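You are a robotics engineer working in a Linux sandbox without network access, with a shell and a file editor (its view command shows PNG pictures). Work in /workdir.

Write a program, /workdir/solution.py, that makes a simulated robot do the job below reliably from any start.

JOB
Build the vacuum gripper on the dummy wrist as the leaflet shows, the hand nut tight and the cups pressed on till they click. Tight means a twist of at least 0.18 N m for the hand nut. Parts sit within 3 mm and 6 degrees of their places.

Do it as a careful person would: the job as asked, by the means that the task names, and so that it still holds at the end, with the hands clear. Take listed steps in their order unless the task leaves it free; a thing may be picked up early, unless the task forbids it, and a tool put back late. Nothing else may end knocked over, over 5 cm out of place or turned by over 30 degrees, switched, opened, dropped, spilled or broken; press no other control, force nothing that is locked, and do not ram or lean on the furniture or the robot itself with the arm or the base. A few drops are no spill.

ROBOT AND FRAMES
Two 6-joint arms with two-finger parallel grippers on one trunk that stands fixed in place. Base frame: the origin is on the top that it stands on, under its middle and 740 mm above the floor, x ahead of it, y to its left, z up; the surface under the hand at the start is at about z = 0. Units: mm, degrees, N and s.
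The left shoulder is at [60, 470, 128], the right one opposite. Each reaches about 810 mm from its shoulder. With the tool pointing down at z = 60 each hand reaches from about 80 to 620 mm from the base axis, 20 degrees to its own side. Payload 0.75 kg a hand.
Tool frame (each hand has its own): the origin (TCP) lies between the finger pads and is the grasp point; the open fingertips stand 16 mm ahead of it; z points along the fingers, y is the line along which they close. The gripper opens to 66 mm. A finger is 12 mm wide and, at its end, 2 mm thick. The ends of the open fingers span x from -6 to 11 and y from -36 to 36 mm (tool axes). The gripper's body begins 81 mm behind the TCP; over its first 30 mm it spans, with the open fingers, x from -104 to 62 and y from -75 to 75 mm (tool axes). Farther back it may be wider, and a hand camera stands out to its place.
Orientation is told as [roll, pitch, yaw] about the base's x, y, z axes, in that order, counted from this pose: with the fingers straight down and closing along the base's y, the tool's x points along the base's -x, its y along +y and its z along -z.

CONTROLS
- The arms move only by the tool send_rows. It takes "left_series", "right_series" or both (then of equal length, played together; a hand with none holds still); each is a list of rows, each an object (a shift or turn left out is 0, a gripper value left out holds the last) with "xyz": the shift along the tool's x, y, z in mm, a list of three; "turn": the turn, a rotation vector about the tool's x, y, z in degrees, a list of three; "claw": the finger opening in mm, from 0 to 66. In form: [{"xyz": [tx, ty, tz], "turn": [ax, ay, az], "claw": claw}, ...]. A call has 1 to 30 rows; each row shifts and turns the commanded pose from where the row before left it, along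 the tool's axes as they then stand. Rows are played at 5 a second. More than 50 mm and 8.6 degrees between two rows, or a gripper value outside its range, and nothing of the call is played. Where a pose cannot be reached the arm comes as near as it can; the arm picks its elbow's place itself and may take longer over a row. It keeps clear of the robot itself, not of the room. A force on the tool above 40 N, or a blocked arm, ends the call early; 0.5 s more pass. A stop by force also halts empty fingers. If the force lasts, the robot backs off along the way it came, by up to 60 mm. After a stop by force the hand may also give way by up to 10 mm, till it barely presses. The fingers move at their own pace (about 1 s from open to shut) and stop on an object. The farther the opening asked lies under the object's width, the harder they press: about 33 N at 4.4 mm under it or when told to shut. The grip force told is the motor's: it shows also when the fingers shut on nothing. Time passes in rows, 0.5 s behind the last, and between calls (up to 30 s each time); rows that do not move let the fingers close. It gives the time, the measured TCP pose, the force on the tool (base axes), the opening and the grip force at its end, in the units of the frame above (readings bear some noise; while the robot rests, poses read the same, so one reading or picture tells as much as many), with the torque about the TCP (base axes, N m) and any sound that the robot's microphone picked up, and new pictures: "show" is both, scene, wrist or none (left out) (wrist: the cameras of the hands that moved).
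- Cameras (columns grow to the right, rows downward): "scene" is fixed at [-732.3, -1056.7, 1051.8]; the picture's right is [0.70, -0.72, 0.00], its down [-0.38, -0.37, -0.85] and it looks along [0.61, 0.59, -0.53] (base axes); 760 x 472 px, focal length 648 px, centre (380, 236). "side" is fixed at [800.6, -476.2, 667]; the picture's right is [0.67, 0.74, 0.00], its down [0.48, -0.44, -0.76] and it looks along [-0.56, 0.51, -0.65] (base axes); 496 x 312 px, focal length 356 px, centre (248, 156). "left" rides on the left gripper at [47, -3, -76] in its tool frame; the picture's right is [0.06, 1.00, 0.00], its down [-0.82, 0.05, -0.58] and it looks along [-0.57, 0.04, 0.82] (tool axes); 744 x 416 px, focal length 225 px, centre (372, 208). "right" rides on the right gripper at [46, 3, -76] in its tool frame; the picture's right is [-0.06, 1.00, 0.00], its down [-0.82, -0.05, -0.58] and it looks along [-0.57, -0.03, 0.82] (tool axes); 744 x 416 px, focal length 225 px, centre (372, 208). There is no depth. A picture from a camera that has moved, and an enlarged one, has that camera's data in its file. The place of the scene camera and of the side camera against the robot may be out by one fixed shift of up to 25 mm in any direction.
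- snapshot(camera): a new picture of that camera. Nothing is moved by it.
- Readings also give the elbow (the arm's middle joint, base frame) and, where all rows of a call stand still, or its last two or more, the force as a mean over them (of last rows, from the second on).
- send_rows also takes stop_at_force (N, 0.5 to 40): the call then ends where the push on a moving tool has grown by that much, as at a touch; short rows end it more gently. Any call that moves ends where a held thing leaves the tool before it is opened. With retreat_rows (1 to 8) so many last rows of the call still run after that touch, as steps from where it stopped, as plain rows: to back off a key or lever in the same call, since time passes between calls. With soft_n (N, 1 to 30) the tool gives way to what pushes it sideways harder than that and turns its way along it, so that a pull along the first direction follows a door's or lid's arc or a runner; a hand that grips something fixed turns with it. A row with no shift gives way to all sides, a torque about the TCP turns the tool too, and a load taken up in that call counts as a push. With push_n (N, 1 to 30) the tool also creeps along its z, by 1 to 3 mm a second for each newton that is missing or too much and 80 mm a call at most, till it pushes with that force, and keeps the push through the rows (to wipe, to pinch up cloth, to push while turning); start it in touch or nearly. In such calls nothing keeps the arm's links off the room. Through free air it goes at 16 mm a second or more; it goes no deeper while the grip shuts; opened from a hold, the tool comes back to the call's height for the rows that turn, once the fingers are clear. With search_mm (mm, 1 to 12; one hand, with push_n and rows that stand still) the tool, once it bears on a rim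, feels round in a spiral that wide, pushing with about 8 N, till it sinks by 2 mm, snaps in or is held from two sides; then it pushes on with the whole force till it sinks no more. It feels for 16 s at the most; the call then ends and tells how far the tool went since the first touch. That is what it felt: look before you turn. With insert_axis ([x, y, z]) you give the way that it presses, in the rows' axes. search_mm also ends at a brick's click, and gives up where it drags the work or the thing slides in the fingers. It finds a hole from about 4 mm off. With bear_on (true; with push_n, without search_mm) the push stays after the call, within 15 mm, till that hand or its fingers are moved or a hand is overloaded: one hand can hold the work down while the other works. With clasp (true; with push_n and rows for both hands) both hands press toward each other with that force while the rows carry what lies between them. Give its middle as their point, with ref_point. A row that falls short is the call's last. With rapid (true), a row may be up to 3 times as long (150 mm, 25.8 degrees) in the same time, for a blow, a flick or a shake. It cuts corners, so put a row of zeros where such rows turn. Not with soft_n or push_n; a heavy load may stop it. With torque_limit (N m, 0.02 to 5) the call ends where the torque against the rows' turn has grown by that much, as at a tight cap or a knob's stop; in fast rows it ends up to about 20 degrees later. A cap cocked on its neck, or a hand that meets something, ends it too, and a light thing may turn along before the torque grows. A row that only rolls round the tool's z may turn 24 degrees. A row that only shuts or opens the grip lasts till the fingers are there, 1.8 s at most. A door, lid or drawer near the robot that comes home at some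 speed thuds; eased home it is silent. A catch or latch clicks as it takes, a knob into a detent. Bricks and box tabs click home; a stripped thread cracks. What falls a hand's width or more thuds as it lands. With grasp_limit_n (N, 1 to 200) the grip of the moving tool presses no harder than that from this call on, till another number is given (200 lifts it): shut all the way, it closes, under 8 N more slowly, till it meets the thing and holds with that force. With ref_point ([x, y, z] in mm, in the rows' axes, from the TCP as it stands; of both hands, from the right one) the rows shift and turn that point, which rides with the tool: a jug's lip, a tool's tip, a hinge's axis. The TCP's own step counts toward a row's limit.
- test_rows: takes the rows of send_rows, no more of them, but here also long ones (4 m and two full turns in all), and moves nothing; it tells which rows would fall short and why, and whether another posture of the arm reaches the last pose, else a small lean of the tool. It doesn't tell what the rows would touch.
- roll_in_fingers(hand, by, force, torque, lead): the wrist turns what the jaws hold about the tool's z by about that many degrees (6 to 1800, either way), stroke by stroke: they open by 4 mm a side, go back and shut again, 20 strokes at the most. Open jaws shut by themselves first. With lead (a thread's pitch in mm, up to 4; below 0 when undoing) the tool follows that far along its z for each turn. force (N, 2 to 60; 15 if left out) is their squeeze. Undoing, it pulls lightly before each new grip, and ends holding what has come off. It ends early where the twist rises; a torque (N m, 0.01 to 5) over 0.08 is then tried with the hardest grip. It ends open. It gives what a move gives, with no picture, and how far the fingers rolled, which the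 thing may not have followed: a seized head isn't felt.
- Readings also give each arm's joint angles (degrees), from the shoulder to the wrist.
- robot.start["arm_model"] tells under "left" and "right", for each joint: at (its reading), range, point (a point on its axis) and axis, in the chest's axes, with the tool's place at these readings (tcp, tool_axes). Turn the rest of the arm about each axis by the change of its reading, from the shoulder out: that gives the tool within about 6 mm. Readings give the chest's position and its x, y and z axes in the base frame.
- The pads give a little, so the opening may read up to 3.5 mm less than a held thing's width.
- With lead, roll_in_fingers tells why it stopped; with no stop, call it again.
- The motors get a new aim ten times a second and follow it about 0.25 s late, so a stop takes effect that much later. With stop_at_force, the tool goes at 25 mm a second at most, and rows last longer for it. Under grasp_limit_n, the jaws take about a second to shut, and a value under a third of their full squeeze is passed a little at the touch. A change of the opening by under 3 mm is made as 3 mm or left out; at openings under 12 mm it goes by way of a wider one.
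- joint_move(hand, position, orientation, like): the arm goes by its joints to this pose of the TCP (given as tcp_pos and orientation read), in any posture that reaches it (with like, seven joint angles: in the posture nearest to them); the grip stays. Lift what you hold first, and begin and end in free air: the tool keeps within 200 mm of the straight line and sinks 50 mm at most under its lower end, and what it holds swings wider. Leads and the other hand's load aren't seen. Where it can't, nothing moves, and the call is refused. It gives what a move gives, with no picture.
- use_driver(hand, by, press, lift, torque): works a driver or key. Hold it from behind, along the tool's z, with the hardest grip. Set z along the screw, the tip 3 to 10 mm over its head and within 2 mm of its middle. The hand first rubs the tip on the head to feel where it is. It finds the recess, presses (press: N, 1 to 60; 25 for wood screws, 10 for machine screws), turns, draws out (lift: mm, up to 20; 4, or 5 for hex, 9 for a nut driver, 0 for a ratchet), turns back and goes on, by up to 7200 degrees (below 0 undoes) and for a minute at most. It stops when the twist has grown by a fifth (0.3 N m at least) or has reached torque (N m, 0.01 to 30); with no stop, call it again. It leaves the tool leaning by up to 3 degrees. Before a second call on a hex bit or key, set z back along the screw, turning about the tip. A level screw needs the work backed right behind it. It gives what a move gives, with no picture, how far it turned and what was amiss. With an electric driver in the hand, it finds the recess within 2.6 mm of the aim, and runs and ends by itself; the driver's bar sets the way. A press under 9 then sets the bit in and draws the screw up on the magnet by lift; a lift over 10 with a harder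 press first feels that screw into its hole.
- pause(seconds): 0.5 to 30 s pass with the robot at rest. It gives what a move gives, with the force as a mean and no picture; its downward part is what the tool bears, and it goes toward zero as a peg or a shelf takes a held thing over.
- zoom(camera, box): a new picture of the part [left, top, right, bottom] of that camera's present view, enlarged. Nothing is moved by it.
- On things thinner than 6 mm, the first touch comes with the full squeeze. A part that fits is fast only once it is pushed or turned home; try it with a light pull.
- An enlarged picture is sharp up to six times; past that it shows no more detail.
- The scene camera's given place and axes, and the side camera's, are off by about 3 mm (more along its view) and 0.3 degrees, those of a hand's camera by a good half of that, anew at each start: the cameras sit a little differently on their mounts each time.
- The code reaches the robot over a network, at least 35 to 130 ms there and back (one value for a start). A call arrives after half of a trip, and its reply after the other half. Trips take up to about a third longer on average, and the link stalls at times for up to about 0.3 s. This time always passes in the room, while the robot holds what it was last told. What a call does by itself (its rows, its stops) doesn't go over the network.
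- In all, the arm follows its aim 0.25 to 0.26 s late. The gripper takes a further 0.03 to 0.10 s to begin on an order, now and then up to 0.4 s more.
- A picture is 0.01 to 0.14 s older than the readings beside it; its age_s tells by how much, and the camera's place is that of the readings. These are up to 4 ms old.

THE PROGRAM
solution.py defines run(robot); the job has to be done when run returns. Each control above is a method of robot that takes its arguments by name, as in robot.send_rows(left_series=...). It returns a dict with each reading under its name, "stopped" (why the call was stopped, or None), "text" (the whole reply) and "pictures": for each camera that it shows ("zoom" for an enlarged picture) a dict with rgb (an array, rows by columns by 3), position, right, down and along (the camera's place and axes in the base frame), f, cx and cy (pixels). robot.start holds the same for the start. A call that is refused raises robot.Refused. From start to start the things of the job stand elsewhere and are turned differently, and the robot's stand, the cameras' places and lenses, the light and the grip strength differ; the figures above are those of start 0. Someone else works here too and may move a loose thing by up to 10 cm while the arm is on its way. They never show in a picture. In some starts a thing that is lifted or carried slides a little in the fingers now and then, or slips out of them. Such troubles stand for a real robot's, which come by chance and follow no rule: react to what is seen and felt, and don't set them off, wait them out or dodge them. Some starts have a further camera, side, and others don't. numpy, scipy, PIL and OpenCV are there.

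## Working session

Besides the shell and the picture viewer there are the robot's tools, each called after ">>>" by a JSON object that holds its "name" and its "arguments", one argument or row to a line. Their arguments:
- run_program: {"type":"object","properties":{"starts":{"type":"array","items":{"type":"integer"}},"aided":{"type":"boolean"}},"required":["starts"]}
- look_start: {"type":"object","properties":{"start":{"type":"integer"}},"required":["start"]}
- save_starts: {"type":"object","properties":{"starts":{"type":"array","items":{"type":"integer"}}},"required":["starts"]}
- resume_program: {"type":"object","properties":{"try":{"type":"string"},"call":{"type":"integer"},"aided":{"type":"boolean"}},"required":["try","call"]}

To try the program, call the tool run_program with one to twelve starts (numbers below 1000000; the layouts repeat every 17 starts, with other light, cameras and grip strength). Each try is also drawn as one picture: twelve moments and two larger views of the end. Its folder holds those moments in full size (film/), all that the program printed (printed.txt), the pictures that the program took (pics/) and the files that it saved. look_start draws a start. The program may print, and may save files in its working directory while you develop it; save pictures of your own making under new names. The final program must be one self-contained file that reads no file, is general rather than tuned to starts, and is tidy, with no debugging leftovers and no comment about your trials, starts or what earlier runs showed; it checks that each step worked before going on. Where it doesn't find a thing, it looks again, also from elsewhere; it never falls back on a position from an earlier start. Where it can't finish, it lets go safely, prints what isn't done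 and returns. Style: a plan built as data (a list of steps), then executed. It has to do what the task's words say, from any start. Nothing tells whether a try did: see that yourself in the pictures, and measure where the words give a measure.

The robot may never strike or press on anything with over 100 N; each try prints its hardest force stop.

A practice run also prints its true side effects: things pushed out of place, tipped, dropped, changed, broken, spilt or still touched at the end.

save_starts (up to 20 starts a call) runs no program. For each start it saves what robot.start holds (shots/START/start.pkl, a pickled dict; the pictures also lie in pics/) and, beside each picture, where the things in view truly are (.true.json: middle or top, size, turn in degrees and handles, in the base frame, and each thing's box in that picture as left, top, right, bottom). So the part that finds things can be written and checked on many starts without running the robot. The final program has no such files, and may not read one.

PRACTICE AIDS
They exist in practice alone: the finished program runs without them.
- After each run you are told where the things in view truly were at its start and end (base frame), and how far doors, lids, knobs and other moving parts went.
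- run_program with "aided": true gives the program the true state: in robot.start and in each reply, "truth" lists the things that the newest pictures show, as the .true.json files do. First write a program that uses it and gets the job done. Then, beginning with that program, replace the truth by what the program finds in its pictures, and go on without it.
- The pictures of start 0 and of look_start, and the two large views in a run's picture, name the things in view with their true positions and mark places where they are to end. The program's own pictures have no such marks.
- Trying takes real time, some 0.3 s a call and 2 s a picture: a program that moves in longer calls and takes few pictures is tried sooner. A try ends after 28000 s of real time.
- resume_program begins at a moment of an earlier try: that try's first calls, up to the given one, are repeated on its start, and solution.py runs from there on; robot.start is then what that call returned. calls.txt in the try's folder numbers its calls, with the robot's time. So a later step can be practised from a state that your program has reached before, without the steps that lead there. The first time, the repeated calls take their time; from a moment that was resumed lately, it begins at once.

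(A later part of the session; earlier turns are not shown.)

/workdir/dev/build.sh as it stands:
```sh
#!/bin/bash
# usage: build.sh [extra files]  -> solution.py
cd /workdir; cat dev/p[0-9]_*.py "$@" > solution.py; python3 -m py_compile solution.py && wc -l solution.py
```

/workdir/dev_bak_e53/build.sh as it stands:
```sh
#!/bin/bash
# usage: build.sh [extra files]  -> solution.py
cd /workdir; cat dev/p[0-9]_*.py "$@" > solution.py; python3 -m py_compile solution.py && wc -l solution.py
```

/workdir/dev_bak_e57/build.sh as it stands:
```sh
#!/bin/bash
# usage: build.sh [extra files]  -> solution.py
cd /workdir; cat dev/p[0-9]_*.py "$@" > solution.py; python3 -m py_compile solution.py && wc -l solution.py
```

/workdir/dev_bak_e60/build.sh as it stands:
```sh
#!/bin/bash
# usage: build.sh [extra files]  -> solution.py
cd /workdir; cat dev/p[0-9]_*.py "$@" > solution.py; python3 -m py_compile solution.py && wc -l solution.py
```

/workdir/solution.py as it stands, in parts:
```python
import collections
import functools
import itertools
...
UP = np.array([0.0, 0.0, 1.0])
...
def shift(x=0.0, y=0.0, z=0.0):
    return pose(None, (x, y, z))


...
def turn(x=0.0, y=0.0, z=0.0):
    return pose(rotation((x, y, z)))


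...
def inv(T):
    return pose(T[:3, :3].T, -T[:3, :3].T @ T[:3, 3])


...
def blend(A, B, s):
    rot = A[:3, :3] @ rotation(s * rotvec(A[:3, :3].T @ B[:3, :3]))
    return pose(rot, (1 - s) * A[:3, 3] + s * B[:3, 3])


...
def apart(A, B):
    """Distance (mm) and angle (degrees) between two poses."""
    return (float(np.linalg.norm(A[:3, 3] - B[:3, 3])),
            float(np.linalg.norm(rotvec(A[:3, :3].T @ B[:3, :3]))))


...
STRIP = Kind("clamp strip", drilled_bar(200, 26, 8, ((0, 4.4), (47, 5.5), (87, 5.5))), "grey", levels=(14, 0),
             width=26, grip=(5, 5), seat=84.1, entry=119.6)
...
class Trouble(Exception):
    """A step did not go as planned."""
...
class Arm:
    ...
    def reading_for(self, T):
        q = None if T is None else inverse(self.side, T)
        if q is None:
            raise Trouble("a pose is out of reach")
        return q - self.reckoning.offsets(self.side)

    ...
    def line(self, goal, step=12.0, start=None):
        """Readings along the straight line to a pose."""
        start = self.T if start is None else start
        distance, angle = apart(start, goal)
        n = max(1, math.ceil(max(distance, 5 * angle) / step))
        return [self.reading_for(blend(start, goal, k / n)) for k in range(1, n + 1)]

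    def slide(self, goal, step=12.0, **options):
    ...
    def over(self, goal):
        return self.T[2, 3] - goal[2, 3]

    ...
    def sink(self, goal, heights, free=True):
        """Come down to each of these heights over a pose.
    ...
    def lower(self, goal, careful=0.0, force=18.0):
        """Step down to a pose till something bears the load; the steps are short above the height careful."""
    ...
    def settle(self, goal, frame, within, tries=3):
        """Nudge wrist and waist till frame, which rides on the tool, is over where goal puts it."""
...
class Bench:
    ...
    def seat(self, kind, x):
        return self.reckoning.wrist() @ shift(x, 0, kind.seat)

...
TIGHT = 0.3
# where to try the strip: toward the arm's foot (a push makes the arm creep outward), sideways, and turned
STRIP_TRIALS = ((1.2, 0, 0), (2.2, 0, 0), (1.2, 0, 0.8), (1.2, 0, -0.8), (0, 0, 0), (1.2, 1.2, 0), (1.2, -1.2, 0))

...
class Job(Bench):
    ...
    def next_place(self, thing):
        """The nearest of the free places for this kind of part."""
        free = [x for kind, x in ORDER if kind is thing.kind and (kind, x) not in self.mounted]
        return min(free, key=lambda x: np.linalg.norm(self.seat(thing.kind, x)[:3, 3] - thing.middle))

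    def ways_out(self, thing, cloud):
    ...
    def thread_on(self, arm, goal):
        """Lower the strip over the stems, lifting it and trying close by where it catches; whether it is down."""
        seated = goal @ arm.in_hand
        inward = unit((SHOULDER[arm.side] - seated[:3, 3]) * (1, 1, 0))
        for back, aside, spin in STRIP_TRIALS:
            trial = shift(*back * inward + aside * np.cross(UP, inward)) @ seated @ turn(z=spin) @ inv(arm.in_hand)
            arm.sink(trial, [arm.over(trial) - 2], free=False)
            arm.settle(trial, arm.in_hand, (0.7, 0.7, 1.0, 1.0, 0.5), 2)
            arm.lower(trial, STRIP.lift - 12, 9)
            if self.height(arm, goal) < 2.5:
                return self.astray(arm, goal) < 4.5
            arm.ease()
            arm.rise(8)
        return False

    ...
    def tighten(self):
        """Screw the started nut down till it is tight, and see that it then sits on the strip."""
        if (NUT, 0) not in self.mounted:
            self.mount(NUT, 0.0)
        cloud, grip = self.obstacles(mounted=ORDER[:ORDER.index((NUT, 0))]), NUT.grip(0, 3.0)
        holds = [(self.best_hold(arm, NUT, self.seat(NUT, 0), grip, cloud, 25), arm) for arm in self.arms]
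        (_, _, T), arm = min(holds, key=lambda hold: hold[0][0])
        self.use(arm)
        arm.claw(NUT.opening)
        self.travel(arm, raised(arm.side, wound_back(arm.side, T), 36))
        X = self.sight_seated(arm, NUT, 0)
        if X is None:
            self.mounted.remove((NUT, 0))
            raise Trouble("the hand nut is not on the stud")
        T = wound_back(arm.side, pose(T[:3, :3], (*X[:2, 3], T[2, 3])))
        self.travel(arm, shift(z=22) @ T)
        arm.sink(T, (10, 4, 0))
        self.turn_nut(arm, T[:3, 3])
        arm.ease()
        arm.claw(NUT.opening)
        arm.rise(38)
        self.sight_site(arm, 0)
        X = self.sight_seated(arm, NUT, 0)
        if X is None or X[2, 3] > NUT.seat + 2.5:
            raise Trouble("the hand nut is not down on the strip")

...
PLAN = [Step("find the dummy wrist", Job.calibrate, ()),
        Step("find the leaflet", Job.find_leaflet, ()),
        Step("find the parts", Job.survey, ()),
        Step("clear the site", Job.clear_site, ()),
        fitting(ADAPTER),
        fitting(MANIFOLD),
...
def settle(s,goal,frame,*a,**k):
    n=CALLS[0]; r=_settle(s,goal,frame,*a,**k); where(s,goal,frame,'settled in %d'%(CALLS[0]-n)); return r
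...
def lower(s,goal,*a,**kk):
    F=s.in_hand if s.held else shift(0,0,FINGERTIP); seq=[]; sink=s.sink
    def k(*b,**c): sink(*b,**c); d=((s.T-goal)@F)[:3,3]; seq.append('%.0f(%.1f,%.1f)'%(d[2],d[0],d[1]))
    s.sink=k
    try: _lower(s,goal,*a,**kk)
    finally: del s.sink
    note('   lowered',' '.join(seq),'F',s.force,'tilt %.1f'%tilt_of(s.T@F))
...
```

View /workdir/pics/leaf_again.png

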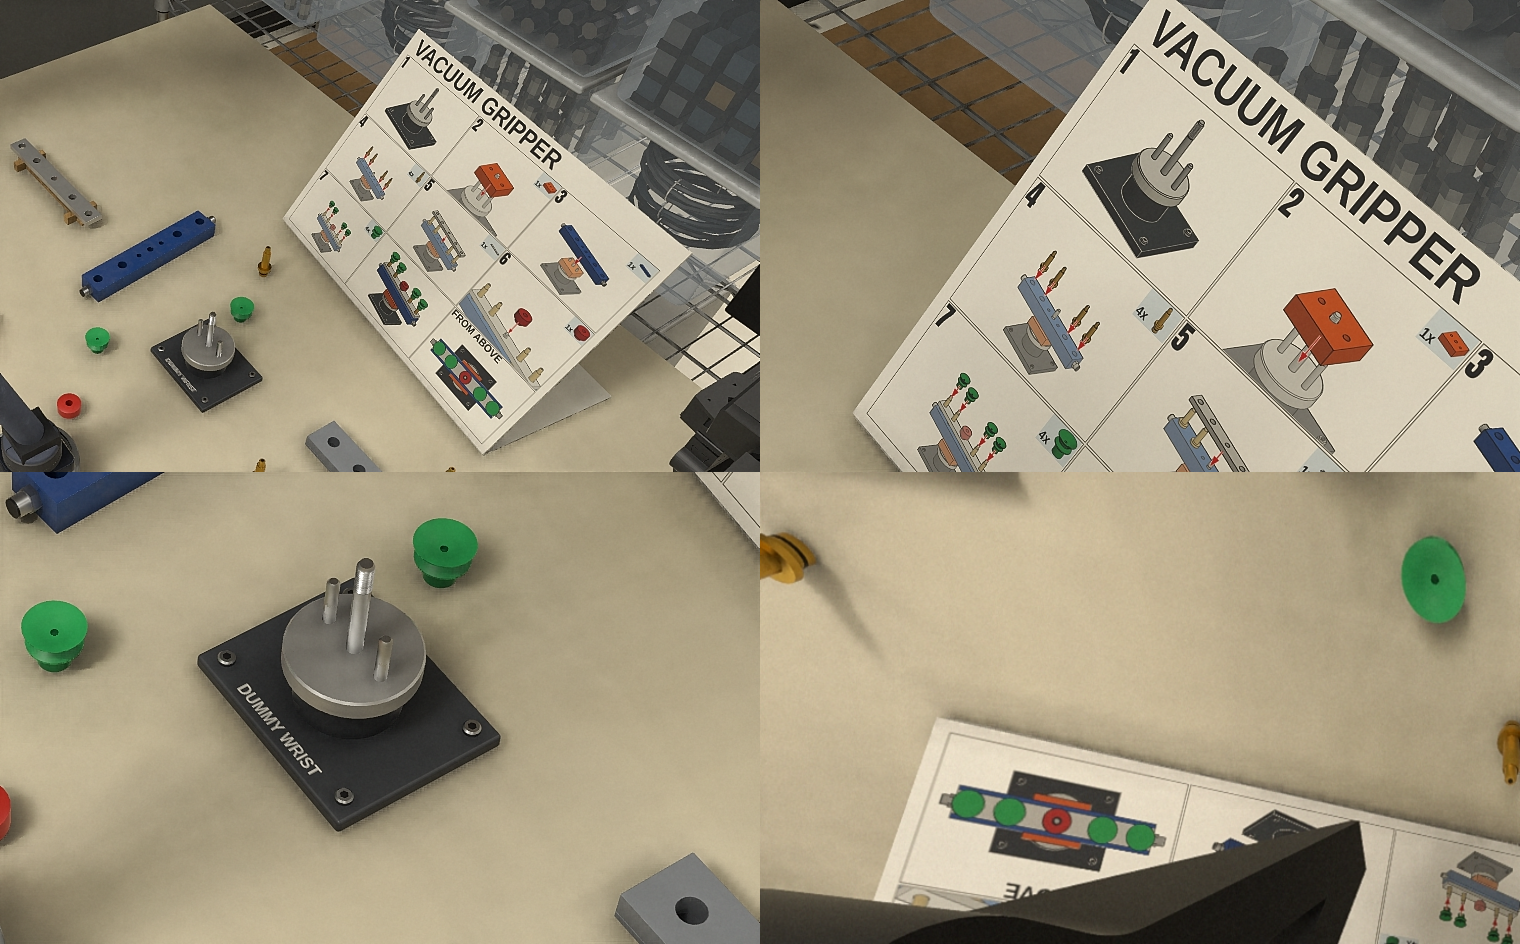

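```bash
cd /workdir; cat > dev/e62.py <<'EOF'
def edit(name,*pairs):
    p='/workdir/dev/%s.py'%name; s=open(p).read()
    for a,b in pairs:
        assert s.count(a)>=1,(name,a)
        s=s.replace(a,b)
    open(p,'w').write(s)
edit('p1_geom',('import collections\nimport functools','''"""Build the vacuum gripper on the dummy wrist: adapter, manifold, four stems, clamp strip, hand nut, four cups.

The parts are found by fitting their shapes to the pictures of the hands' cameras. The dummy wrist and what is
already on it serve as a landmark, from which the errors of the arms' readings are learnt. Each part is looked at
before it is taken, in the fingers, and after it is let go. The steps are listed in PLAN, at the end of the file.
"""
import collections
import functools'''))
edit('p4_arm',('''        start = self.T if start is None else start
        distance, angle = apart(start, goal)
        n = max(1, math.ceil(max(distance, 5 * angle) / step))
        return [self.reading_for(blend(start, goal, k / n)) for k in range(1, n + 1)]
''','''        start, last = self.T if start is None else start, self.reading_for(goal)
        distance, angle = apart(start, goal)
        n = math.ceil(max(distance, 5 * angle) / step)
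        return [self.reading_for(blend(start, goal, k / n)) for k in range(1, n)] + [last]
'''))
edit('p7_job',('STRIP_TRIALS','STRIP_AIMS'),
('# where to try the strip: toward','# where to aim the strip, in turn: toward'),
('''            trial = shift(*back * inward + aside * np.cross(UP, inward)) @ seated @ turn(z=spin) @ inv(arm.in_hand)
            arm.sink(trial, [arm.over(trial) - 2], free=False)
            arm.settle(trial, arm.in_hand, (0.7, 0.7, 1.0, 1.0, 0.5), 2)
            arm.lower(trial, STRIP.lift - 12, 9)
''','''            aim = shift(*back * inward + aside * np.cross(UP, inward)) @ seated @ turn(z=spin) @ inv(arm.in_hand)
            arm.sink(aim, [arm.over(aim) - 2], free=False)
            arm.settle(aim, arm.in_hand, (0.7, 0.7, 1.0, 1.0, 0.5), 2)
            arm.lower(aim, STRIP.lift - 12, 9)
'''),
('''        return min(free, key=lambda x: np.linalg.norm(self.seat(thing.kind, x)[:3, 3] - thing.middle))
''','''        if not free:
            self.things.remove(thing)
            raise Trouble("there is one %s too many" % thing.kind.name)
        return min(free, key=lambda x: np.linalg.norm(self.seat(thing.kind, x)[:3, 3] - thing.middle))
'''),
('''        (_, _, T), arm = min(holds, key=lambda hold: hold[0][0])
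''','''        (_, _, T), arm = min(holds, key=lambda hold: hold[0][0])
        if T is None:
            raise Trouble("neither hand reaches the hand nut")
'''))
EOF
python3 dev/e62.py; dev/build.sh; awk 'length>120' solution.py; sed -n 425,460p solution.py; python3 -m pyflakes solution.py 2>&1 | head; grep -c "fit leaflet" runs/0[46]*/log.txt | awk -F: '{print $2}' | sort | uniq -c;  grep -h "fit leaflet" runs/06*/log.txt runs/044*/log.txt | cut -c1-70
```

```text
1931 solution.py
        _, pixels, normals = seen_edges(view, shape, X, others, 1.5 * shape.step)
        bins = np.round(np.arctan2(normals[:, 1], normals[:, 0]) * 12 / math.pi).astype(int) % 12
        score = np.zeros((2 * R + 1, 2 * R + 1), np.float32)
        for (u, v), b in zip(np.round((pixels + 0.5) * shrink + 0.5).astype(int), bins):
            score += maps[b][v:v + 2 * R + 1, u:u + 2 * R + 1]
        middle = apply(inv(view.T), apply(X, (0, 0, shape.middle)))
        for _ in range(2):
            v, u = np.unravel_index(score.argmax(), score.shape)
            to = view.rays(view.project(middle) + (np.array([u, v]) - R) / shrink)
            about_eye = pose(view.T[:3, :3] @ swing(middle, to) @ view.T[:3, :3].T)
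            found.append((float(score[v, u]) / (len(pixels) + 15), shift(*eye) @ about_eye @ shift(*-eye) @ X))
            score[max(v - 4, 0):v + 5, max(u - 4, 0):u + 5] = 0
    return [X for _, X in sorted(found, key=lambda f: -f[0])[:keep]]


def locate(view, shape, guesses, reach, spread, others=(), keep=3, level=False, judge=None):
    """The best fit of the shape near any of the guessed poses, bars also slid lengthwise; judge may mark it down."""
    fits = [refine(view, shape, X, spread, others, level) for X in align(view, shape, guesses, reach, others, keep)]
    X = max(fits, key=lambda f: f.score).X
    fits += [refine(view, shape, X @ shift(along), spread, others, level)
             for along in ((-18, -12, -6, 6, 12, 18) if shape.lines else ()) if abs(along) <= reach + 6]
    for fit in fits if judge else ():
        fit.score *= judge(fit.X)
    return max(fits, key=lambda f: f.score)


# ---------------------------------------------------------------- the parts and the hand

SOCKETS = (87.0, 47.0, -47.0, -87.0)
PLATE = 7.7
STUD = Shape().cone(42, 98.5, 3.9, rims=(0, 0)).cone(98.5, 100, 3.9, 2.96, rims=(0, 1), limbs=False)


def wrist_shape():
    s = Shape(25, 2.5).box(109.75, 89.72, 0, PLATE, foot=False).cone(PLATE, 33, 25.1, rims=(0, 0)).cone(33, 42, 31.5)
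    s.add(STUD)
python3.13: No module named pyflakes
      6 0
     56 1
[33]    fit leaflet score 0.84 n 339 (513.4 -112.7 3.8 | 15.0 tilt 0.9
[33]    fit leaflet score 0.80 n 329 (417.7 -163.9 2.3 | -11.9 tilt 1.
[33]    fit leaflet score 0.76 n 307 (481.8 15.7 4.9 | 11.6 tilt 1.6) 
[33]    fit leaflet score 0.84 n 328 (473.6 -29.6 2.6 | -7.5 tilt 0.6)
[33]    fit leaflet score 0.86 n 292 (496.9 108.4 4.1 | -2.7 tilt 1.3)
[33]    fit leaflet score 0.86 n 340 (530.1 -14.4 3.3 | 3.3 tilt 0.8) 
[33]    fit leaflet score 0.85 n 328 (482.6 -166.1 5.2 | 0.8 tilt 1.1)
[33]    fit leaflet score 0.81 n 331 (502.9 19.9 4.4 | -6.1 tilt 0.8) 
[33]    fit leaflet score 0.78 n 342 (509.0 -38.3 0.5 | 2.3 tilt 1.4) 
[33]    fit leaflet score 0.86 n 329 (477.0 -164.6 3.8 | 4.9 tilt 0.9)
[33]    fit leaflet score 0.79 n 329 (478.5 -152.9 3.0 | -5.4 tilt 1.7
[33]    fit leaflet score 0.84 n 330 (480.5 -41.0 1.2 | -8.1 tilt 1.8)
[33]    fit leaflet score 0.86 n 336 (528.2 -9.3 6.4 | 3.5 tilt 0.8) m
[33]    fit leaflet score 0.85 n 323 (483.0 -167.1 4.6 | 0.6 tilt 1.0)
[33]    fit leaflet score 0.85 n 320 (500.5 23.7 1.9 | -5.1 tilt 1.0) 
[33]    fit leaflet score 0.80 n 338 (512.1 -41.9 1.2 | 4.2 tilt 1.0) 
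[33]    fit leaflet score 0.82 n 322 (479.8 -167.4 0.5 | 5.3 tilt 1.9)
[33]    fit leaflet score 0.83 n 327 (479.9 -155.6 1.7 | -5.4 tilt 1.4
[33]    fit leaflet score 0.81 n 334 (480.4 -44.1 2.7 | -7.5 tilt 1.5)
[33]    fit leaflet score 0.80 n 347 (526.4 -45.5 4.3 | 10.4 tilt 1.5)
[33]    fit leaflet score 0.78 n 310 (486.7 58.7 3.6 | -12.2 tilt 0.1)
[33]    fit leaflet score 0.84 n 327 (456.1 5.8 2.8 | 3.7 tilt 1.7) mo
[33]    fit leaflet score 0.79 n 330 (483.5 -105.6 2.4 | -0.8 tilt 1.5
[33]    fit leaflet score 0.82 n 332 (485.7 -2.6 4.4 | 3.2 tilt 1.0) m
```

```bash
cd /workdir; dev/build.sh dev/dbg.py
```

```text
2061 solution.py
```

>>> {"name": "run_program", "arguments": {
  "starts": [297,298,299,300,301,302,303,304,305,306,307,308]
}}

```text
start 297: the program ran to its end; ended at 943 s after 602 calls; force stops 0; side effects: none; picture: runs/061_start297/film.png
truly, at the start (base frame, mm): wrist adapter middle [393.0, 96.0, 8.0], turned 96.0 degrees; vacuum manifold middle [442.0, 294.0, 11.0], turned -97.0 degrees; cup stem middle [318.0, 137.0, 26.0], turned 136.0 degrees; cup stem middle [295.0, -259.0, 26.0], turned -90.0 degrees; cup stem middle [469.0, 24.0, 26.0], turned -24.0 degrees; cup stem middle [199.0, -106.0, 26.0], turned 62.0 degrees; clamp strip middle [139.0, 240.0, 18.0], turned -65.0 degrees; hand nut middle [356.0, -96.0, 9.0], turned -99.0 degrees; suction cup middle [202.0, -318.0, 12.0], turned -87.0 degrees; suction cup middle [331.0, -425.0, 12.0], turned -117.0 degrees; suction cup middle [198.0, -448.0, 12.0], turned -34.0 degrees; suction cup middle [286.0, -123.0, 12.0], turned -103.0 degrees; stem holder middle [355.0, -255.0, 9.0], turned -90.0 degrees; strip rest middle [139.0, 240.0, 7.0],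 turned -65.0 degrees; leaflet middle [622.0, -37.0, 133.0], turned -82.0 degrees
truly, at the end (base frame, mm): wrist adapter middle [305.0, -20.0, 50.0], turned -90.0 degrees; vacuum manifold middle [305.0, -20.0, 69.0], turned -89.0 degrees; cup stem middle [304.0, 67.0, 93.0], turned 108.0 degrees; cup stem middle [304.0, 27.0, 93.0], turned -72.0 degrees; cup stem middle [305.0, -107.0, 93.0], turned -19.0 degrees; cup stem middle [305.0, -67.0, 93.0], turned 45.0 degrees; clamp strip middle [305.0, -21.0, 88.0], turned -90.0 degrees; hand nut middle [305.0, -20.0, 101.0], turned -74.0 degrees; suction cup middle [304.0, 67.0, 122.0], turned -42.0 degrees; suction cup middle [304.0, 27.0, 122.0], turned 143.0 degrees; suction cup middle [305.0, -107.0, 122.0], turned 42.0 degrees; suction cup middle [305.0, -67.0, 122.0], turned -116.0 degrees; stem holder middle [355.0, -255.0, 9.0], turned -90.0 degrees; strip rest middle [139.0, 240.0, 7.0], turned -65.0 degrees
[98] fit the adapter: the move was stopped: stopped in row 7 (left hand): the held thing left the tool; the commanded pose is now the measured one
[602] The vacuum gripper is built.

start 298: the program ran to its end; ended at 731 s after 495 calls; force stops 0; side effects: none; picture: runs/061_start298/film.png
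truly, at the start (base frame, mm): wrist adapter middle [102.0, 24.0, 8.0], turned -162.0 degrees; vacuum manifold middle [323.0, 257.0, 11.0], turned -100.0 degrees; cup stem middle [283.0, -78.0, 26.0], turned -34.0 degrees; cup stem middle [368.0, -298.0, 26.0], turned -45.0 degrees; cup stem middle [166.0, 124.0, 26.0], turned 25.0 degrees; cup stem middle [125.0, -265.0, 26.0], turned -23.0 degrees; clamp strip middle [164.0, 263.0, 18.0], turned -56.0 degrees; hand nut middle [369.0, 95.0, 9.0], turned 14.0 degrees; suction cup middle [220.0, -208.0, 12.0], turned -27.0 degrees; suction cup middle [361.0, 27.0, 12.0], turned -103.0 degrees; suction cup middle [391.0, -37.0, 12.0], turned -145.0 degrees; suction cup middle [386.0, -386.0, 12.0], turned -65.0 degrees; stem holder middle [305.0, -205.0, 9.0], turned -90.0 degrees; strip rest middle [164.0, 263.0, 7.0], turned -56.0 degrees; leaflet middle [580.0, 29.0, 133.0], turned -103.0 degrees
truly, at the end (base frame, mm): wrist adapter middle [255.0, 30.0, 50.0], turned 90.0 degrees; vacuum manifold middle [255.0, 30.0, 69.0], turned -90.0 degrees; cup stem middle [255.0, 77.0, 93.0], turned -1.0 degrees; cup stem middle [255.0, -16.0, 93.0], turned -15.0 degrees; cup stem middle [254.0, 117.0, 93.0], turned 44.0 degrees; cup stem middle [256.0, -56.0, 93.0], turned -43.0 degrees; clamp strip middle [254.0, 31.0, 88.0], turned -90.0 degrees; hand nut middle [255.0, 30.0, 101.0], turned 120.0 degrees; suction cup middle [255.0, 77.0, 122.0], turned 18.0 degrees; suction cup middle [254.0, 117.0, 122.0], turned -116.0 degrees; suction cup middle [256.0, -56.0, 122.0], turned -114.0 degrees; suction cup middle [255.0, -16.0, 122.0], turned -18.0 degrees; strip rest middle [164.0, 263.0, 7.0], turned -56.0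 degrees; stem holder middle [305.0, -205.0, 9.0], turned -90.0 degrees
[495] The vacuum gripper is built.

start 299: the program ran to its end; ended at 815 s after 544 calls; force stops 0; side effects: none; picture: runs/061_start299/film.png
truly, at the start (base frame, mm): wrist adapter middle [72.0, 321.0, 8.0], turned -12.0 degrees; vacuum manifold middle [361.0, 285.0, 11.0], turned -91.0 degrees; cup stem middle [224.0, 123.0, 26.0], turned -7.0 degrees; cup stem middle [254.0, -124.0, 26.0], turned 72.0 degrees; cup stem middle [389.0, -336.0, 26.0], turned -28.0 degrees; cup stem middle [62.0, -315.0, 26.0], turned -175.0 degrees; clamp strip middle [258.0, 307.0, 18.0], turned -89.0 degrees; hand nut middle [186.0, -40.0, 9.0], turned -109.0 degrees; suction cup middle [275.0, 104.0, 12.0], turned 10.0 degrees; suction cup middle [389.0, -224.0, 12.0], turned -56.0 degrees; suction cup middle [185.0, -215.0, 12.0], turned -130.0 degrees; suction cup middle [179.0, -441.0, 12.0], turned -36.0 degrees; leaflet middle [554.0, 17.0, 133.0], turned -85.0 degrees; strip rest middle [258.0, 307.0, 7.0], turned -89.0 degrees; stem holder middle [305.0, -255.0, 9.0], turned -90.0 degrees
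truly, at the end (base frame, mm): wrist adapter middle [255.0, -20.0, 50.0], turned -90.0 degrees; vacuum manifold middle [255.0, -20.0, 69.0], turned -89.0 degrees; cup stem middle [253.0, 67.0, 93.0], turned -14.0 degrees; cup stem middle [254.0, 27.0, 93.0], turned 75.0 degrees; cup stem middle [256.0, -67.0, 93.0], turned 16.0 degrees; cup stem middle [257.0, -107.0, 93.0], turned 167.0 degrees; clamp strip middle [255.0, -20.0, 88.0], turned -88.0 degrees; hand nut middle [255.0, -20.0, 101.0], turned 71.0 degrees; suction cup middle [253.0, 67.0, 122.0], turned -4.0 degrees; suction cup middle [254.0, 27.0, 122.0], turned 5.0 degrees; suction cup middle [256.0, -67.0, 122.0], turned -159.0 degrees; suction cup middle [257.0, -107.0, 122.0], turned 11.0 degrees; strip rest middle [258.0, 307.0, 7.0], turned -89.0 degrees; stem holder middle [305.0, -255.0, 9.0], turned -90.0 degrees
[544] The vacuum gripper is built.

start 300: the program ran to its end; ended at 769 s after 505 calls; force stops 0; side effects: none; picture: runs/061_start300/film.png
truly, at the start (base frame, mm): wrist adapter middle [126.0, 142.0, 8.0], turned 12.0 degrees; vacuum manifold middle [334.0, 162.0, 11.0], turned -108.0 degrees; cup stem middle [187.0, -219.0, 26.0], turned -34.0 degrees; cup stem middle [195.0, -319.0, 26.0], turned 16.0 degrees; cup stem middle [214.0, 28.0, 26.0], turned -12.0 degrees; cup stem middle [247.0, -517.0, 26.0], turned -80.0 degrees; clamp strip middle [173.0, 288.0, 18.0], turned -66.0 degrees; hand nut middle [354.0, -50.0, 9.0], turned -28.0 degrees; suction cup middle [146.0, -99.0, 12.0], turned 100.0 degrees; suction cup middle [378.0, -133.0, 12.0], turned -60.0 degrees; suction cup middle [292.0, -178.0, 12.0], turned 60.0 degrees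; suction cup middle [182.0, -424.0, 12.0], turned -75.0 degrees; stem holder middle [305.0, -305.0, 9.0], turned -90.0 degrees; leaflet middle [576.0, -119.0, 133.0], turned -93.0 degrees; strip rest middle [173.0, 288.0, 7.0], turned -66.0 degrees
truly, at the end (base frame, mm): wrist adapter middle [255.0, -70.0, 50.0], turned 90.0 degrees; vacuum manifold middle [255.0, -70.0, 69.0], turned 90.0 degrees; cup stem middle [255.0, -156.0, 93.0], turned -66.0 degrees; cup stem middle [254.0, -22.0, 93.0], turned 45.0 degrees; cup stem middle [254.0, 18.0, 93.0], turned 15.0 degrees; cup stem middle [256.0, -117.0, 93.0], turned -3.0 degrees; clamp strip middle [255.0, -70.0, 88.0], turned -89.0 degrees; hand nut middle [255.0, -70.0, 101.0], turned 164.0 degrees; suction cup middle [256.0, -117.0, 122.0], turned -18.0 degrees; suction cup middle [254.0, -22.0, 122.0], turned -13.0 degrees; suction cup middle [254.0, 18.0, 122.0], turned 71.0 degrees; suction cup middle [255.0, -156.0, 122.0], turned 0.0 degrees; stem holder middle [305.0, -305.0, 9.0], turned -90.0 degrees; strip rest middle [173.0, 288.0, 7.0], turned -66.0 degrees
[505] The vacuum gripper is built.

start 301: the program ran to its end; ended at 772 s after 526 calls; force stops 0; side effects: none; picture: runs/061_start301/film.png
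truly, at the start (base frame, mm): wrist adapter middle [404.0, 80.0, 8.0], turned 115.0 degrees; vacuum manifold middle [382.0, 307.0, 11.0], turned 58.0 degrees; cup stem middle [386.0, -152.0, 26.0], turned -136.0 degrees; cup stem middle [513.0, -277.0, 26.0], turned -54.0 degrees; cup stem middle [90.0, -151.0, 26.0], turned -172.0 degrees; cup stem middle [411.0, -91.0, 26.0], turned -36.0 degrees; clamp strip middle [265.0, 315.0, 18.0], turned -90.0 degrees; hand nut middle [136.0, 193.0, 9.0], turned -120.0 degrees; suction cup middle [208.0, -68.0, 12.0], turned 176.0 degrees; suction cup middle [292.0, 80.0, 12.0], turned 138.0 degrees; suction cup middle [446.0, -278.0, 12.0], turned -32.0 degrees; suction cup middle [236.0, -357.0, 12.0], turned 70.0 degrees; leaflet middle [584.0, 1.0, 133.0], turned -86.0 degrees; strip rest middle [265.0, 315.0, 7.0], turned -90.0 degrees; stem holder middle [355.0, -255.0, 9.0], turned -90.0 degrees
truly, at the end (base frame, mm): wrist adapter middle [305.0, -20.0, 50.0], turned 90.0 degrees; vacuum manifold middle [305.0, -20.0, 69.0], turned -90.0 degrees; cup stem middle [306.0, 27.0, 93.0], turned -111.0 degrees; cup stem middle [305.0, -107.0, 93.0], turned -74.0 degrees; cup stem middle [306.0, 67.0, 93.0], turned -134.0 degrees; cup stem middle [306.0, -67.0, 93.0], turned -16.0 degrees; clamp strip middle [306.0, -20.0, 88.0], turned -90.0 degrees; hand nut middle [305.0, -20.0, 101.0], turned 0.0 degrees; suction cup middle [306.0, 27.0, 122.0], turned -95.0 degrees; suction cup middle [306.0, 67.0, 122.0], turned -161.0 degrees; suction cup middle [305.0, -107.0, 122.0], turned 58.0 degrees; suction cup middle [306.0, -67.0, 122.0], turned 98.0 degrees; strip rest middle [266.0, 315.0, 7.0], turned -90.0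 degrees; stem holder middle [355.0, -255.0, 9.0], turned -90.0 degrees
[526] The vacuum gripper is built.

start 302: the program ran to its end; ended at 853 s after 548 calls; force stops 0; side effects: none; picture: runs/061_start302/film.png
truly, at the start (base frame, mm): wrist adapter middle [193.0, 11.0, 8.0], turned 166.0 degrees; vacuum manifold middle [463.0, 232.0, 11.0], turned 14.0 degrees; cup stem middle [245.0, -151.0, 26.0], turned -168.0 degrees; cup stem middle [374.0, -181.0, 26.0], turned 166.0 degrees; cup stem middle [319.0, -181.0, 26.0], turned -111.0 degrees; cup stem middle [168.0, -81.0, 26.0], turned 173.0 degrees; clamp strip middle [219.0, 194.0, 18.0], turned -117.0 degrees; hand nut middle [502.0, 320.0, 9.0], turned 128.0 degrees; suction cup middle [523.0, -356.0, 12.0], turned -111.0 degrees; suction cup middle [193.0, -262.0, 12.0], turned 26.0 degrees; suction cup middle [289.0, -395.0, 12.0], turned 52.0 degrees; suction cup middle [156.0, -207.0, 12.0], turned 57.0 degrees; stem holder middle [355.0, -305.0, 9.0], turned -90.0 degrees; strip rest middle [219.0, 194.0, 7.0], turned -117.0 degrees; leaflet middle [609.0, -89.0, 133.0], turned -75.0 degrees
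truly, at the end (base frame, mm): wrist adapter middle [305.0, -70.0, 50.0], turned -90.0 degrees; vacuum manifold middle [305.0, -70.0, 69.0], turned -89.0 degrees; cup stem middle [306.0, -157.0, 93.0], turned 75.0 degrees; cup stem middle [305.0, -117.0, 93.0], turned -163.0 degrees; cup stem middle [305.0, -23.0, 93.0], turned -104.0 degrees; cup stem middle [305.0, 17.0, 93.0], turned -165.0 degrees; clamp strip middle [306.0, -71.0, 88.0], turned 90.0 degrees; hand nut middle [305.0, -70.0, 101.0], turned 10.0 degrees; suction cup middle [306.0, -157.0, 122.0], turned -15.0 degrees; suction cup middle [305.0, -23.0, 122.0], turned 56.0 degrees; suction cup middle [305.0, -117.0, 122.0], turned 96.0 degrees; suction cup middle [305.0, 17.0, 122.0], turned 42.0 degrees; stem holder middle [355.0, -305.0, 9.0], turned -90.0 degrees; strip rest middle [219.0, 194.0, 7.0], turned -117.0 degrees
[296] fit the hand nut: the hand nut is no longer where it was
[348] fit the hand nut: the hand nut has shifted in the fingers
[548] The vacuum gripper is built.

start 303: the program ran to its end; ended at 739 s after 509 calls; force stops 0; side effects: none; picture: runs/061_start303/film.png
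truly, at the start (base frame, mm): wrist adapter middle [287.0, -211.0, 8.0], turned -141.0 degrees; vacuum manifold middle [285.0, 127.0, 11.0], turned 111.0 degrees; cup stem middle [339.0, -47.0, 26.0], turned 110.0 degrees; cup stem middle [335.0, -326.0, 26.0], turned 32.0 degrees; cup stem middle [130.0, -363.0, 26.0], turned -156.0 degrees; cup stem middle [182.0, -278.0, 26.0], turned -89.0 degrees; clamp strip middle [136.0, 206.0, 18.0], turned -100.0 degrees; hand nut middle [13.0, -207.0, 9.0], turned -162.0 degrees; suction cup middle [187.0, 11.0, 12.0], turned -108.0 degrees; suction cup middle [285.0, -56.0, 12.0], turned -73.0 degrees; suction cup middle [91.0, -190.0, 12.0], turned -104.0 degrees; suction cup middle [83.0, -131.0, 12.0], turned -118.0 degrees; stem holder middle [255.0, -355.0, 9.0], turned -90.0 degrees; leaflet middle [518.0, -188.0, 133.0], turned -103.0 degrees
truly, at the end (base frame, mm): wrist adapter middle [205.0, -120.0, 50.0], turned -90.0 degrees; vacuum manifold middle [205.0, -120.0, 69.0], turned 91.0 degrees; cup stem middle [204.0, -33.0, 93.0], turned 133.0 degrees; cup stem middle [205.0, -167.0, 93.0], turned 44.0 degrees; cup stem middle [206.0, -207.0, 93.0], turned -134.0 degrees; cup stem middle [204.0, -73.0, 93.0], turned -74.0 degrees; clamp strip middle [204.0, -119.0, 88.0], turned 91.0 degrees; hand nut middle [205.0, -120.0, 101.0], turned -67.0 degrees; suction cup middle [205.0, -167.0, 122.0], turned -108.0 degrees; suction cup middle [206.0, -207.0, 122.0], turned -12.0 degrees; suction cup middle [204.0, -33.0, 122.0], turned -118.0 degrees; suction cup middle [204.0, -73.0, 122.0], turned -102.0 degrees; stem holder middle [255.0, -355.0, 9.0], turned -90.0 degrees; strip rest middle [136.0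, 206.0, 7.0], turned -100.0 degrees; leaflet middle [518.0, -188.0, 133.0], turned -103.0 degrees
[509] The vacuum gripper is built.

start 304: the program ran to its end; ended at 855 s after 553 calls; force stops 0; side effects: none; picture: runs/061_start304/film.png
truly, at the start (base frame, mm): wrist adapter middle [179.0, 100.0, 8.0], turned -179.0 degrees; vacuum manifold middle [350.0, 232.0, 11.0], turned -57.0 degrees; cup stem middle [349.0, -337.0, 26.0], turned -93.0 degrees; cup stem middle [164.0, -246.0, 26.0], turned -141.0 degrees; cup stem middle [401.0, 13.0, 26.0], turned 5.0 degrees; cup stem middle [159.0, -178.0, 7.0], turned -66.0 degrees; clamp strip middle [111.0, 228.0, 18.0], turned -87.0 degrees; hand nut middle [251.0, 79.0, 9.0], turned 120.0 degrees; suction cup middle [391.0, -108.0, 12.0], turned 0.0 degrees; suction cup middle [115.0, -272.0, 12.0], turned 175.0 degrees; suction cup middle [117.0, -42.0, 12.0], turned 120.0 degrees; suction cup middle [322.0, -250.0, 12.0], turned -49.0 degrees; stem holder middle [229.0, -231.0, 9.0], turned -96.0 degrees; leaflet middle [572.0, 27.0, 133.0], turned -80.0 degrees; strip rest middle [111.0, 228.0, 7.0], turned -87.0 degrees
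truly, at the end (base frame, mm): wrist adapter middle [255.0, -20.0, 50.0], turned 90.0 degrees; vacuum manifold middle [255.0, -20.0, 69.0], turned -90.0 degrees; cup stem middle [255.0, -67.0, 93.0], turned -51.0 degrees; cup stem middle [255.0, 27.0, 93.0], turned -135.0 degrees; cup stem middle [255.0, 67.0, 93.0], turned -14.0 degrees; cup stem middle [255.0, -107.0, 93.0], turned -16.0 degrees; clamp strip middle [256.0, -20.0, 88.0], turned 90.0 degrees; hand nut middle [255.0, -20.0, 101.0], turned -124.0 degrees; suction cup middle [255.0, -67.0, 122.0], turned 15.0 degrees; suction cup middle [255.0, 27.0, 122.0], turned -168.0 degrees; suction cup middle [255.0, 67.0, 122.0], turned 120.0 degrees; suction cup middle [255.0, -107.0, 122.0], turned -4.0 degrees; stem holder middle [229.0, -231.0, 9.0], turned -96.0 degrees; strip rest middle [112.0, 228.0, 7.0], turned -87.0 degrees
[90] fit the adapter: the adapter was not gripped
[323] fit the clamp strip: the move was stopped: stopped in row 6 (left hand): the held thing left the tool; the commanded pose is now the measured one
[553] The vacuum gripper is built.

start 305: the program ran to its end; ended at 816 s after 539 calls; force stops 0; side effects: none; picture: runs/061_start305/film.png
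truly, at the start (base frame, mm): wrist adapter middle [37.0, 228.0, 8.0], turned 142.0 degrees; vacuum manifold middle [296.0, 213.0, 11.0], turned -175.0 degrees; cup stem middle [370.0, -247.0, 26.0], turned -175.0 degrees; cup stem middle [109.0, -210.0, 26.0], turned 32.0 degrees; cup stem middle [410.0, 113.0, 26.0], turned -102.0 degrees; cup stem middle [205.0, -133.0, 26.0], turned -133.0 degrees; clamp strip middle [259.0, 402.0, 18.0], turned -87.0 degrees; hand nut middle [80.0, 60.0, 9.0], turned 46.0 degrees; suction cup middle [338.0, 69.0, 12.0], turned -171.0 degrees; suction cup middle [157.0, 122.0, 12.0], turned 150.0 degrees; suction cup middle [208.0, -226.0, 12.0], turned 175.0 degrees; suction cup middle [58.0, -257.0, 12.0], turned -50.0 degrees; strip rest middle [259.0, 402.0, 7.0], turned -87.0 degrees; stem holder middle [305.0, -205.0, 9.0], turned -90.0 degrees
truly, at the end (base frame, mm): wrist adapter middle [255.0, 30.0, 50.0], turned 90.0 degrees; vacuum manifold middle [255.0, 30.0, 69.0], turned 89.0 degrees; cup stem middle [255.0, -17.0, 93.0], turned -162.0 degrees; cup stem middle [256.0, 77.0, 93.0], turned 44.0 degrees; cup stem middle [257.0, 117.0, 93.0], turned -106.0 degrees; cup stem middle [254.0, -57.0, 93.0], turned -115.0 degrees; clamp strip middle [255.0, 30.0, 88.0], turned -91.0 degrees; hand nut middle [255.0, 30.0, 101.0], turned 10.0 degrees; suction cup middle [256.0, 77.0, 122.0], turned 70.0 degrees; suction cup middle [257.0, 117.0, 122.0], turned -118.0 degrees; suction cup middle [254.0, -57.0, 122.0], turned -154.0 degrees; suction cup middle [255.0, -17.0, 122.0], turned -81.0 degrees; strip rest middle [259.0, 402.0, 7.0], turned -87.0 degrees; stem holder middle [305.0, -205.0, 9.0], turned -90.0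 degrees
[341] fit the hand nut: the hand nut is not at its place
[539] The vacuum gripper is built.

start 306: the program ran to its end; ended at 791 s after 528 calls; force stops 0; side effects: none; picture: runs/061_start306/film.png
truly, at the start (base frame, mm): wrist adapter middle [412.0, 288.0, 8.0], turned 140.0 degrees; vacuum manifold middle [181.0, 36.0, 11.0], turned -58.0 degrees; cup stem middle [300.0, 116.0, 26.0], turned 91.0 degrees; cup stem middle [419.0, -260.0, 26.0], turned 11.0 degrees; cup stem middle [460.0, 18.0, 26.0], turned 150.0 degrees; cup stem middle [419.0, -360.0, 26.0], turned 84.0 degrees; clamp strip middle [328.0, 343.0, 18.0], turned -94.0 degrees; hand nut middle [201.0, 388.0, 9.0], turned -151.0 degrees; suction cup middle [430.0, 71.0, 12.0], turned 102.0 degrees; suction cup middle [140.0, -189.0, 12.0], turned -1.0 degrees; suction cup middle [362.0, -39.0, 12.0], turned -64.0 degrees; suction cup middle [433.0, -138.0, 12.0], turned -120.0 degrees; stem holder middle [355.0, -205.0, 9.0], turned -90.0 degrees; strip rest middle [328.0, 343.0, 7.0], turned -94.0 degrees; leaflet middle [600.0, 106.0, 133.0], turned -92.0 degrees
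truly, at the end (base frame, mm): wrist adapter middle [305.0, 30.0, 50.0], turned 90.0 degrees; vacuum manifold middle [305.0, 30.0, 69.0], turned -90.0 degrees; cup stem middle [304.0, 117.0, 94.0], turned 84.0 degrees; cup stem middle [304.0, 77.0, 94.0], turned 75.0 degrees; cup stem middle [305.0, -56.0, 94.0], turned 105.0 degrees; cup stem middle [305.0, -17.0, 94.0], turned 136.0 degrees; clamp strip middle [304.0, 31.0, 88.0], turned -90.0 degrees; hand nut middle [305.0, 30.0, 106.0], turned 15.0 degrees; suction cup middle [430.0, 71.0, 12.0], turned 102.0 degrees; suction cup middle [140.0, -189.0, 12.0], turned -1.0 degrees; suction cup middle [362.0, -39.0, 12.0], turned -64.0 degrees; suction cup middle [433.0, -138.0, 12.0], turned -120.0 degrees; strip rest middle [328.0, 343.0, 7.0], turned -94.0 degrees; stem holder middle [355.0, -205.0, 9.0], turned -90.0 degrees
[391] fit the hand nut: the move was stopped: stopped in row 5 (left hand): the held thing left the tool; the commanded pose is now the measured one
[415] fit the hand nut: the move was stopped: stopped in row 5 (left hand): the held thing left the tool; the commanded pose is now the measured one
[440] fit the hand nut: the move was stopped: stopped in row 4 (left hand): the held thing left the tool; the commanded pose is now the measured one
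[464] fit the hand nut: the move was stopped: stopped in row 4 (left hand): the held thing left the tool; the commanded pose is now the measured one
[487] fit the hand nut: the move was stopped: stopped in row 5 (left hand): the held thing left the tool; the commanded pose is now the measured one
[512] fit the hand nut: the move was stopped: stopped in row 4 (left hand): the held thing left the tool; the commanded pose is now the measured one
[528] Not done: fit the hand nut; tighten the hand nut; fit the cup at +87 mm; fit the cup at +47 mm; fit the cup at -47 mm; fit the cup at -87 mm

start 307: the program ran to its end; ended at 802 s after 531 calls; force stops 1, the hardest at 40 N; side effects: none; picture: runs/061_start307/film.png
truly, at the start (base frame, mm): wrist adapter middle [164.0, 85.0, 8.0], turned 65.0 degrees; vacuum manifold middle [430.0, 340.0, 11.0], turned -25.0 degrees; cup stem middle [159.0, -8.0, 26.0], turned 66.0 degrees; cup stem middle [219.0, -317.0, 26.0], turned -50.0 degrees; cup stem middle [416.0, -287.0, 26.0], turned 116.0 degrees; cup stem middle [260.0, -348.0, 26.0], turned -58.0 degrees; clamp strip middle [260.0, 257.0, 18.0], turned -93.0 degrees; hand nut middle [319.0, -119.0, 9.0], turned 153.0 degrees; suction cup middle [253.0, -172.0, 12.0], turned 145.0 degrees; suction cup middle [446.0, 59.0, 12.0], turned 28.0 degrees; suction cup middle [395.0, -60.0, 12.0], turned 108.0 degrees; suction cup middle [414.0, -116.0, 12.0], turned 171.0 degrees; stem holder middle [355.0, -255.0, 9.0], turned -90.0 degrees; strip rest middle [260.0, 257.0, 7.0], turned -93.0 degrees; leaflet middle [619.0, -11.0, 133.0], turned -86.0 degrees
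truly, at the end (base frame, mm): wrist adapter middle [305.0, -19.0, 50.0], turned 90.0 degrees; vacuum manifold middle [305.0, -20.0, 69.0], turned -89.0 degrees; cup stem middle [304.0, 67.0, 93.0], turned 76.0 degrees; cup stem middle [306.0, -67.0, 93.0], turned -43.0 degrees; cup stem middle [306.0, -107.0, 93.0], turned 145.0 degrees; cup stem middle [305.0, 27.0, 93.0], turned -16.0 degrees; clamp strip middle [305.0, -20.0, 88.0], turned 90.0 degrees; hand nut middle [305.0, -20.0, 101.0], turned -100.0 degrees; suction cup middle [306.0, -107.0, 122.0], turned 41.0 degrees; suction cup middle [304.0, 67.0, 122.0], turned 16.0 degrees; suction cup middle [306.0, -67.0, 122.0], turned 139.0 degrees; suction cup middle [305.0, 27.0, 122.0], turned 53.0 degrees; strip rest middle [259.0, 257.0, 7.0], turned -93.0 degrees; stem holder middle [355.0, -255.0, 9.0], turned -90.0 degrees
[263] fit the clamp strip: the move was stopped: stopped in row 6 (left hand): the held thing left the tool; the commanded pose is now the measured one
[323] fit the hand nut: the move was stopped: stopped in row 2 (right hand): the force on the tool passed its limit at 40 N (the readings are from after the stop); the commanded pose is now the measured one
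[531] The vacuum gripper is built.

start 308: the program ran to its end; ended at 751 s after 514 calls; force stops 0; side effects: none; picture: runs/061_start308/film.png
truly, at the start (base frame, mm): wrist adapter middle [121.0, 72.0, 8.0], turned -54.0 degrees; vacuum manifold middle [356.0, 200.0, 11.0], turned 94.0 degrees; cup stem middle [351.0, -248.0, 26.0], turned -167.0 degrees; cup stem middle [341.0, -153.0, 26.0], turned 10.0 degrees; cup stem middle [236.0, -284.0, 26.0], turned 100.0 degrees; cup stem middle [293.0, -218.0, 26.0], turned -45.0 degrees; clamp strip middle [235.0, 229.0, 18.0], turned -122.0 degrees; hand nut middle [135.0, -89.0, 9.0], turned 50.0 degrees; suction cup middle [190.0, -353.0, 12.0], turned -88.0 degrees; suction cup middle [115.0, -299.0, 12.0], turned -136.0 degrees; suction cup middle [435.0, -238.0, 12.0], turned 32.0 degrees; suction cup middle [210.0, -224.0, 12.0], turned -55.0 degrees; stem holder middle [305.0, -355.0, 9.0], turned -90.0 degrees; leaflet middle [575.0, -163.0, 133.0], turned -90.0 degrees; strip rest middle [235.0, 229.0, 7.0], turned -122.0 degrees
truly, at the end (base frame, mm): wrist adapter middle [255.0, -120.0, 50.0], turned -90.0 degrees; vacuum manifold middle [255.0, -120.0, 69.0], turned -89.0 degrees; cup stem middle [256.0, -167.0, 93.0], turned -134.0 degrees; cup stem middle [256.0, -207.0, 93.0], turned 44.0 degrees; cup stem middle [255.0, -33.0, 93.0], turned 108.0 degrees; cup stem middle [255.0, -73.0, 93.0], turned -45.0 degrees; clamp strip middle [255.0, -121.0, 88.0], turned 90.0 degrees; hand nut middle [255.0, -120.0, 101.0], turned 150.0 degrees; suction cup middle [256.0, -207.0, 122.0], turned -75.0 degrees; suction cup middle [256.0, -167.0, 122.0], turned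 180.0 degrees; suction cup middle [255.0, -73.0, 122.0], turned -12.0 degrees; suction cup middle [255.0, -33.0, 122.0], turned -21.0 degrees; stem holder middle [305.0, -355.0, 9.0], turned -90.0 degrees; strip rest middle [235.0, 229.0, 7.0], turned -122.0 degrees; leaflet middle [575.0, -163.0, 133.0], turned -90.0 degrees
[514] The vacuum gripper is built.
```

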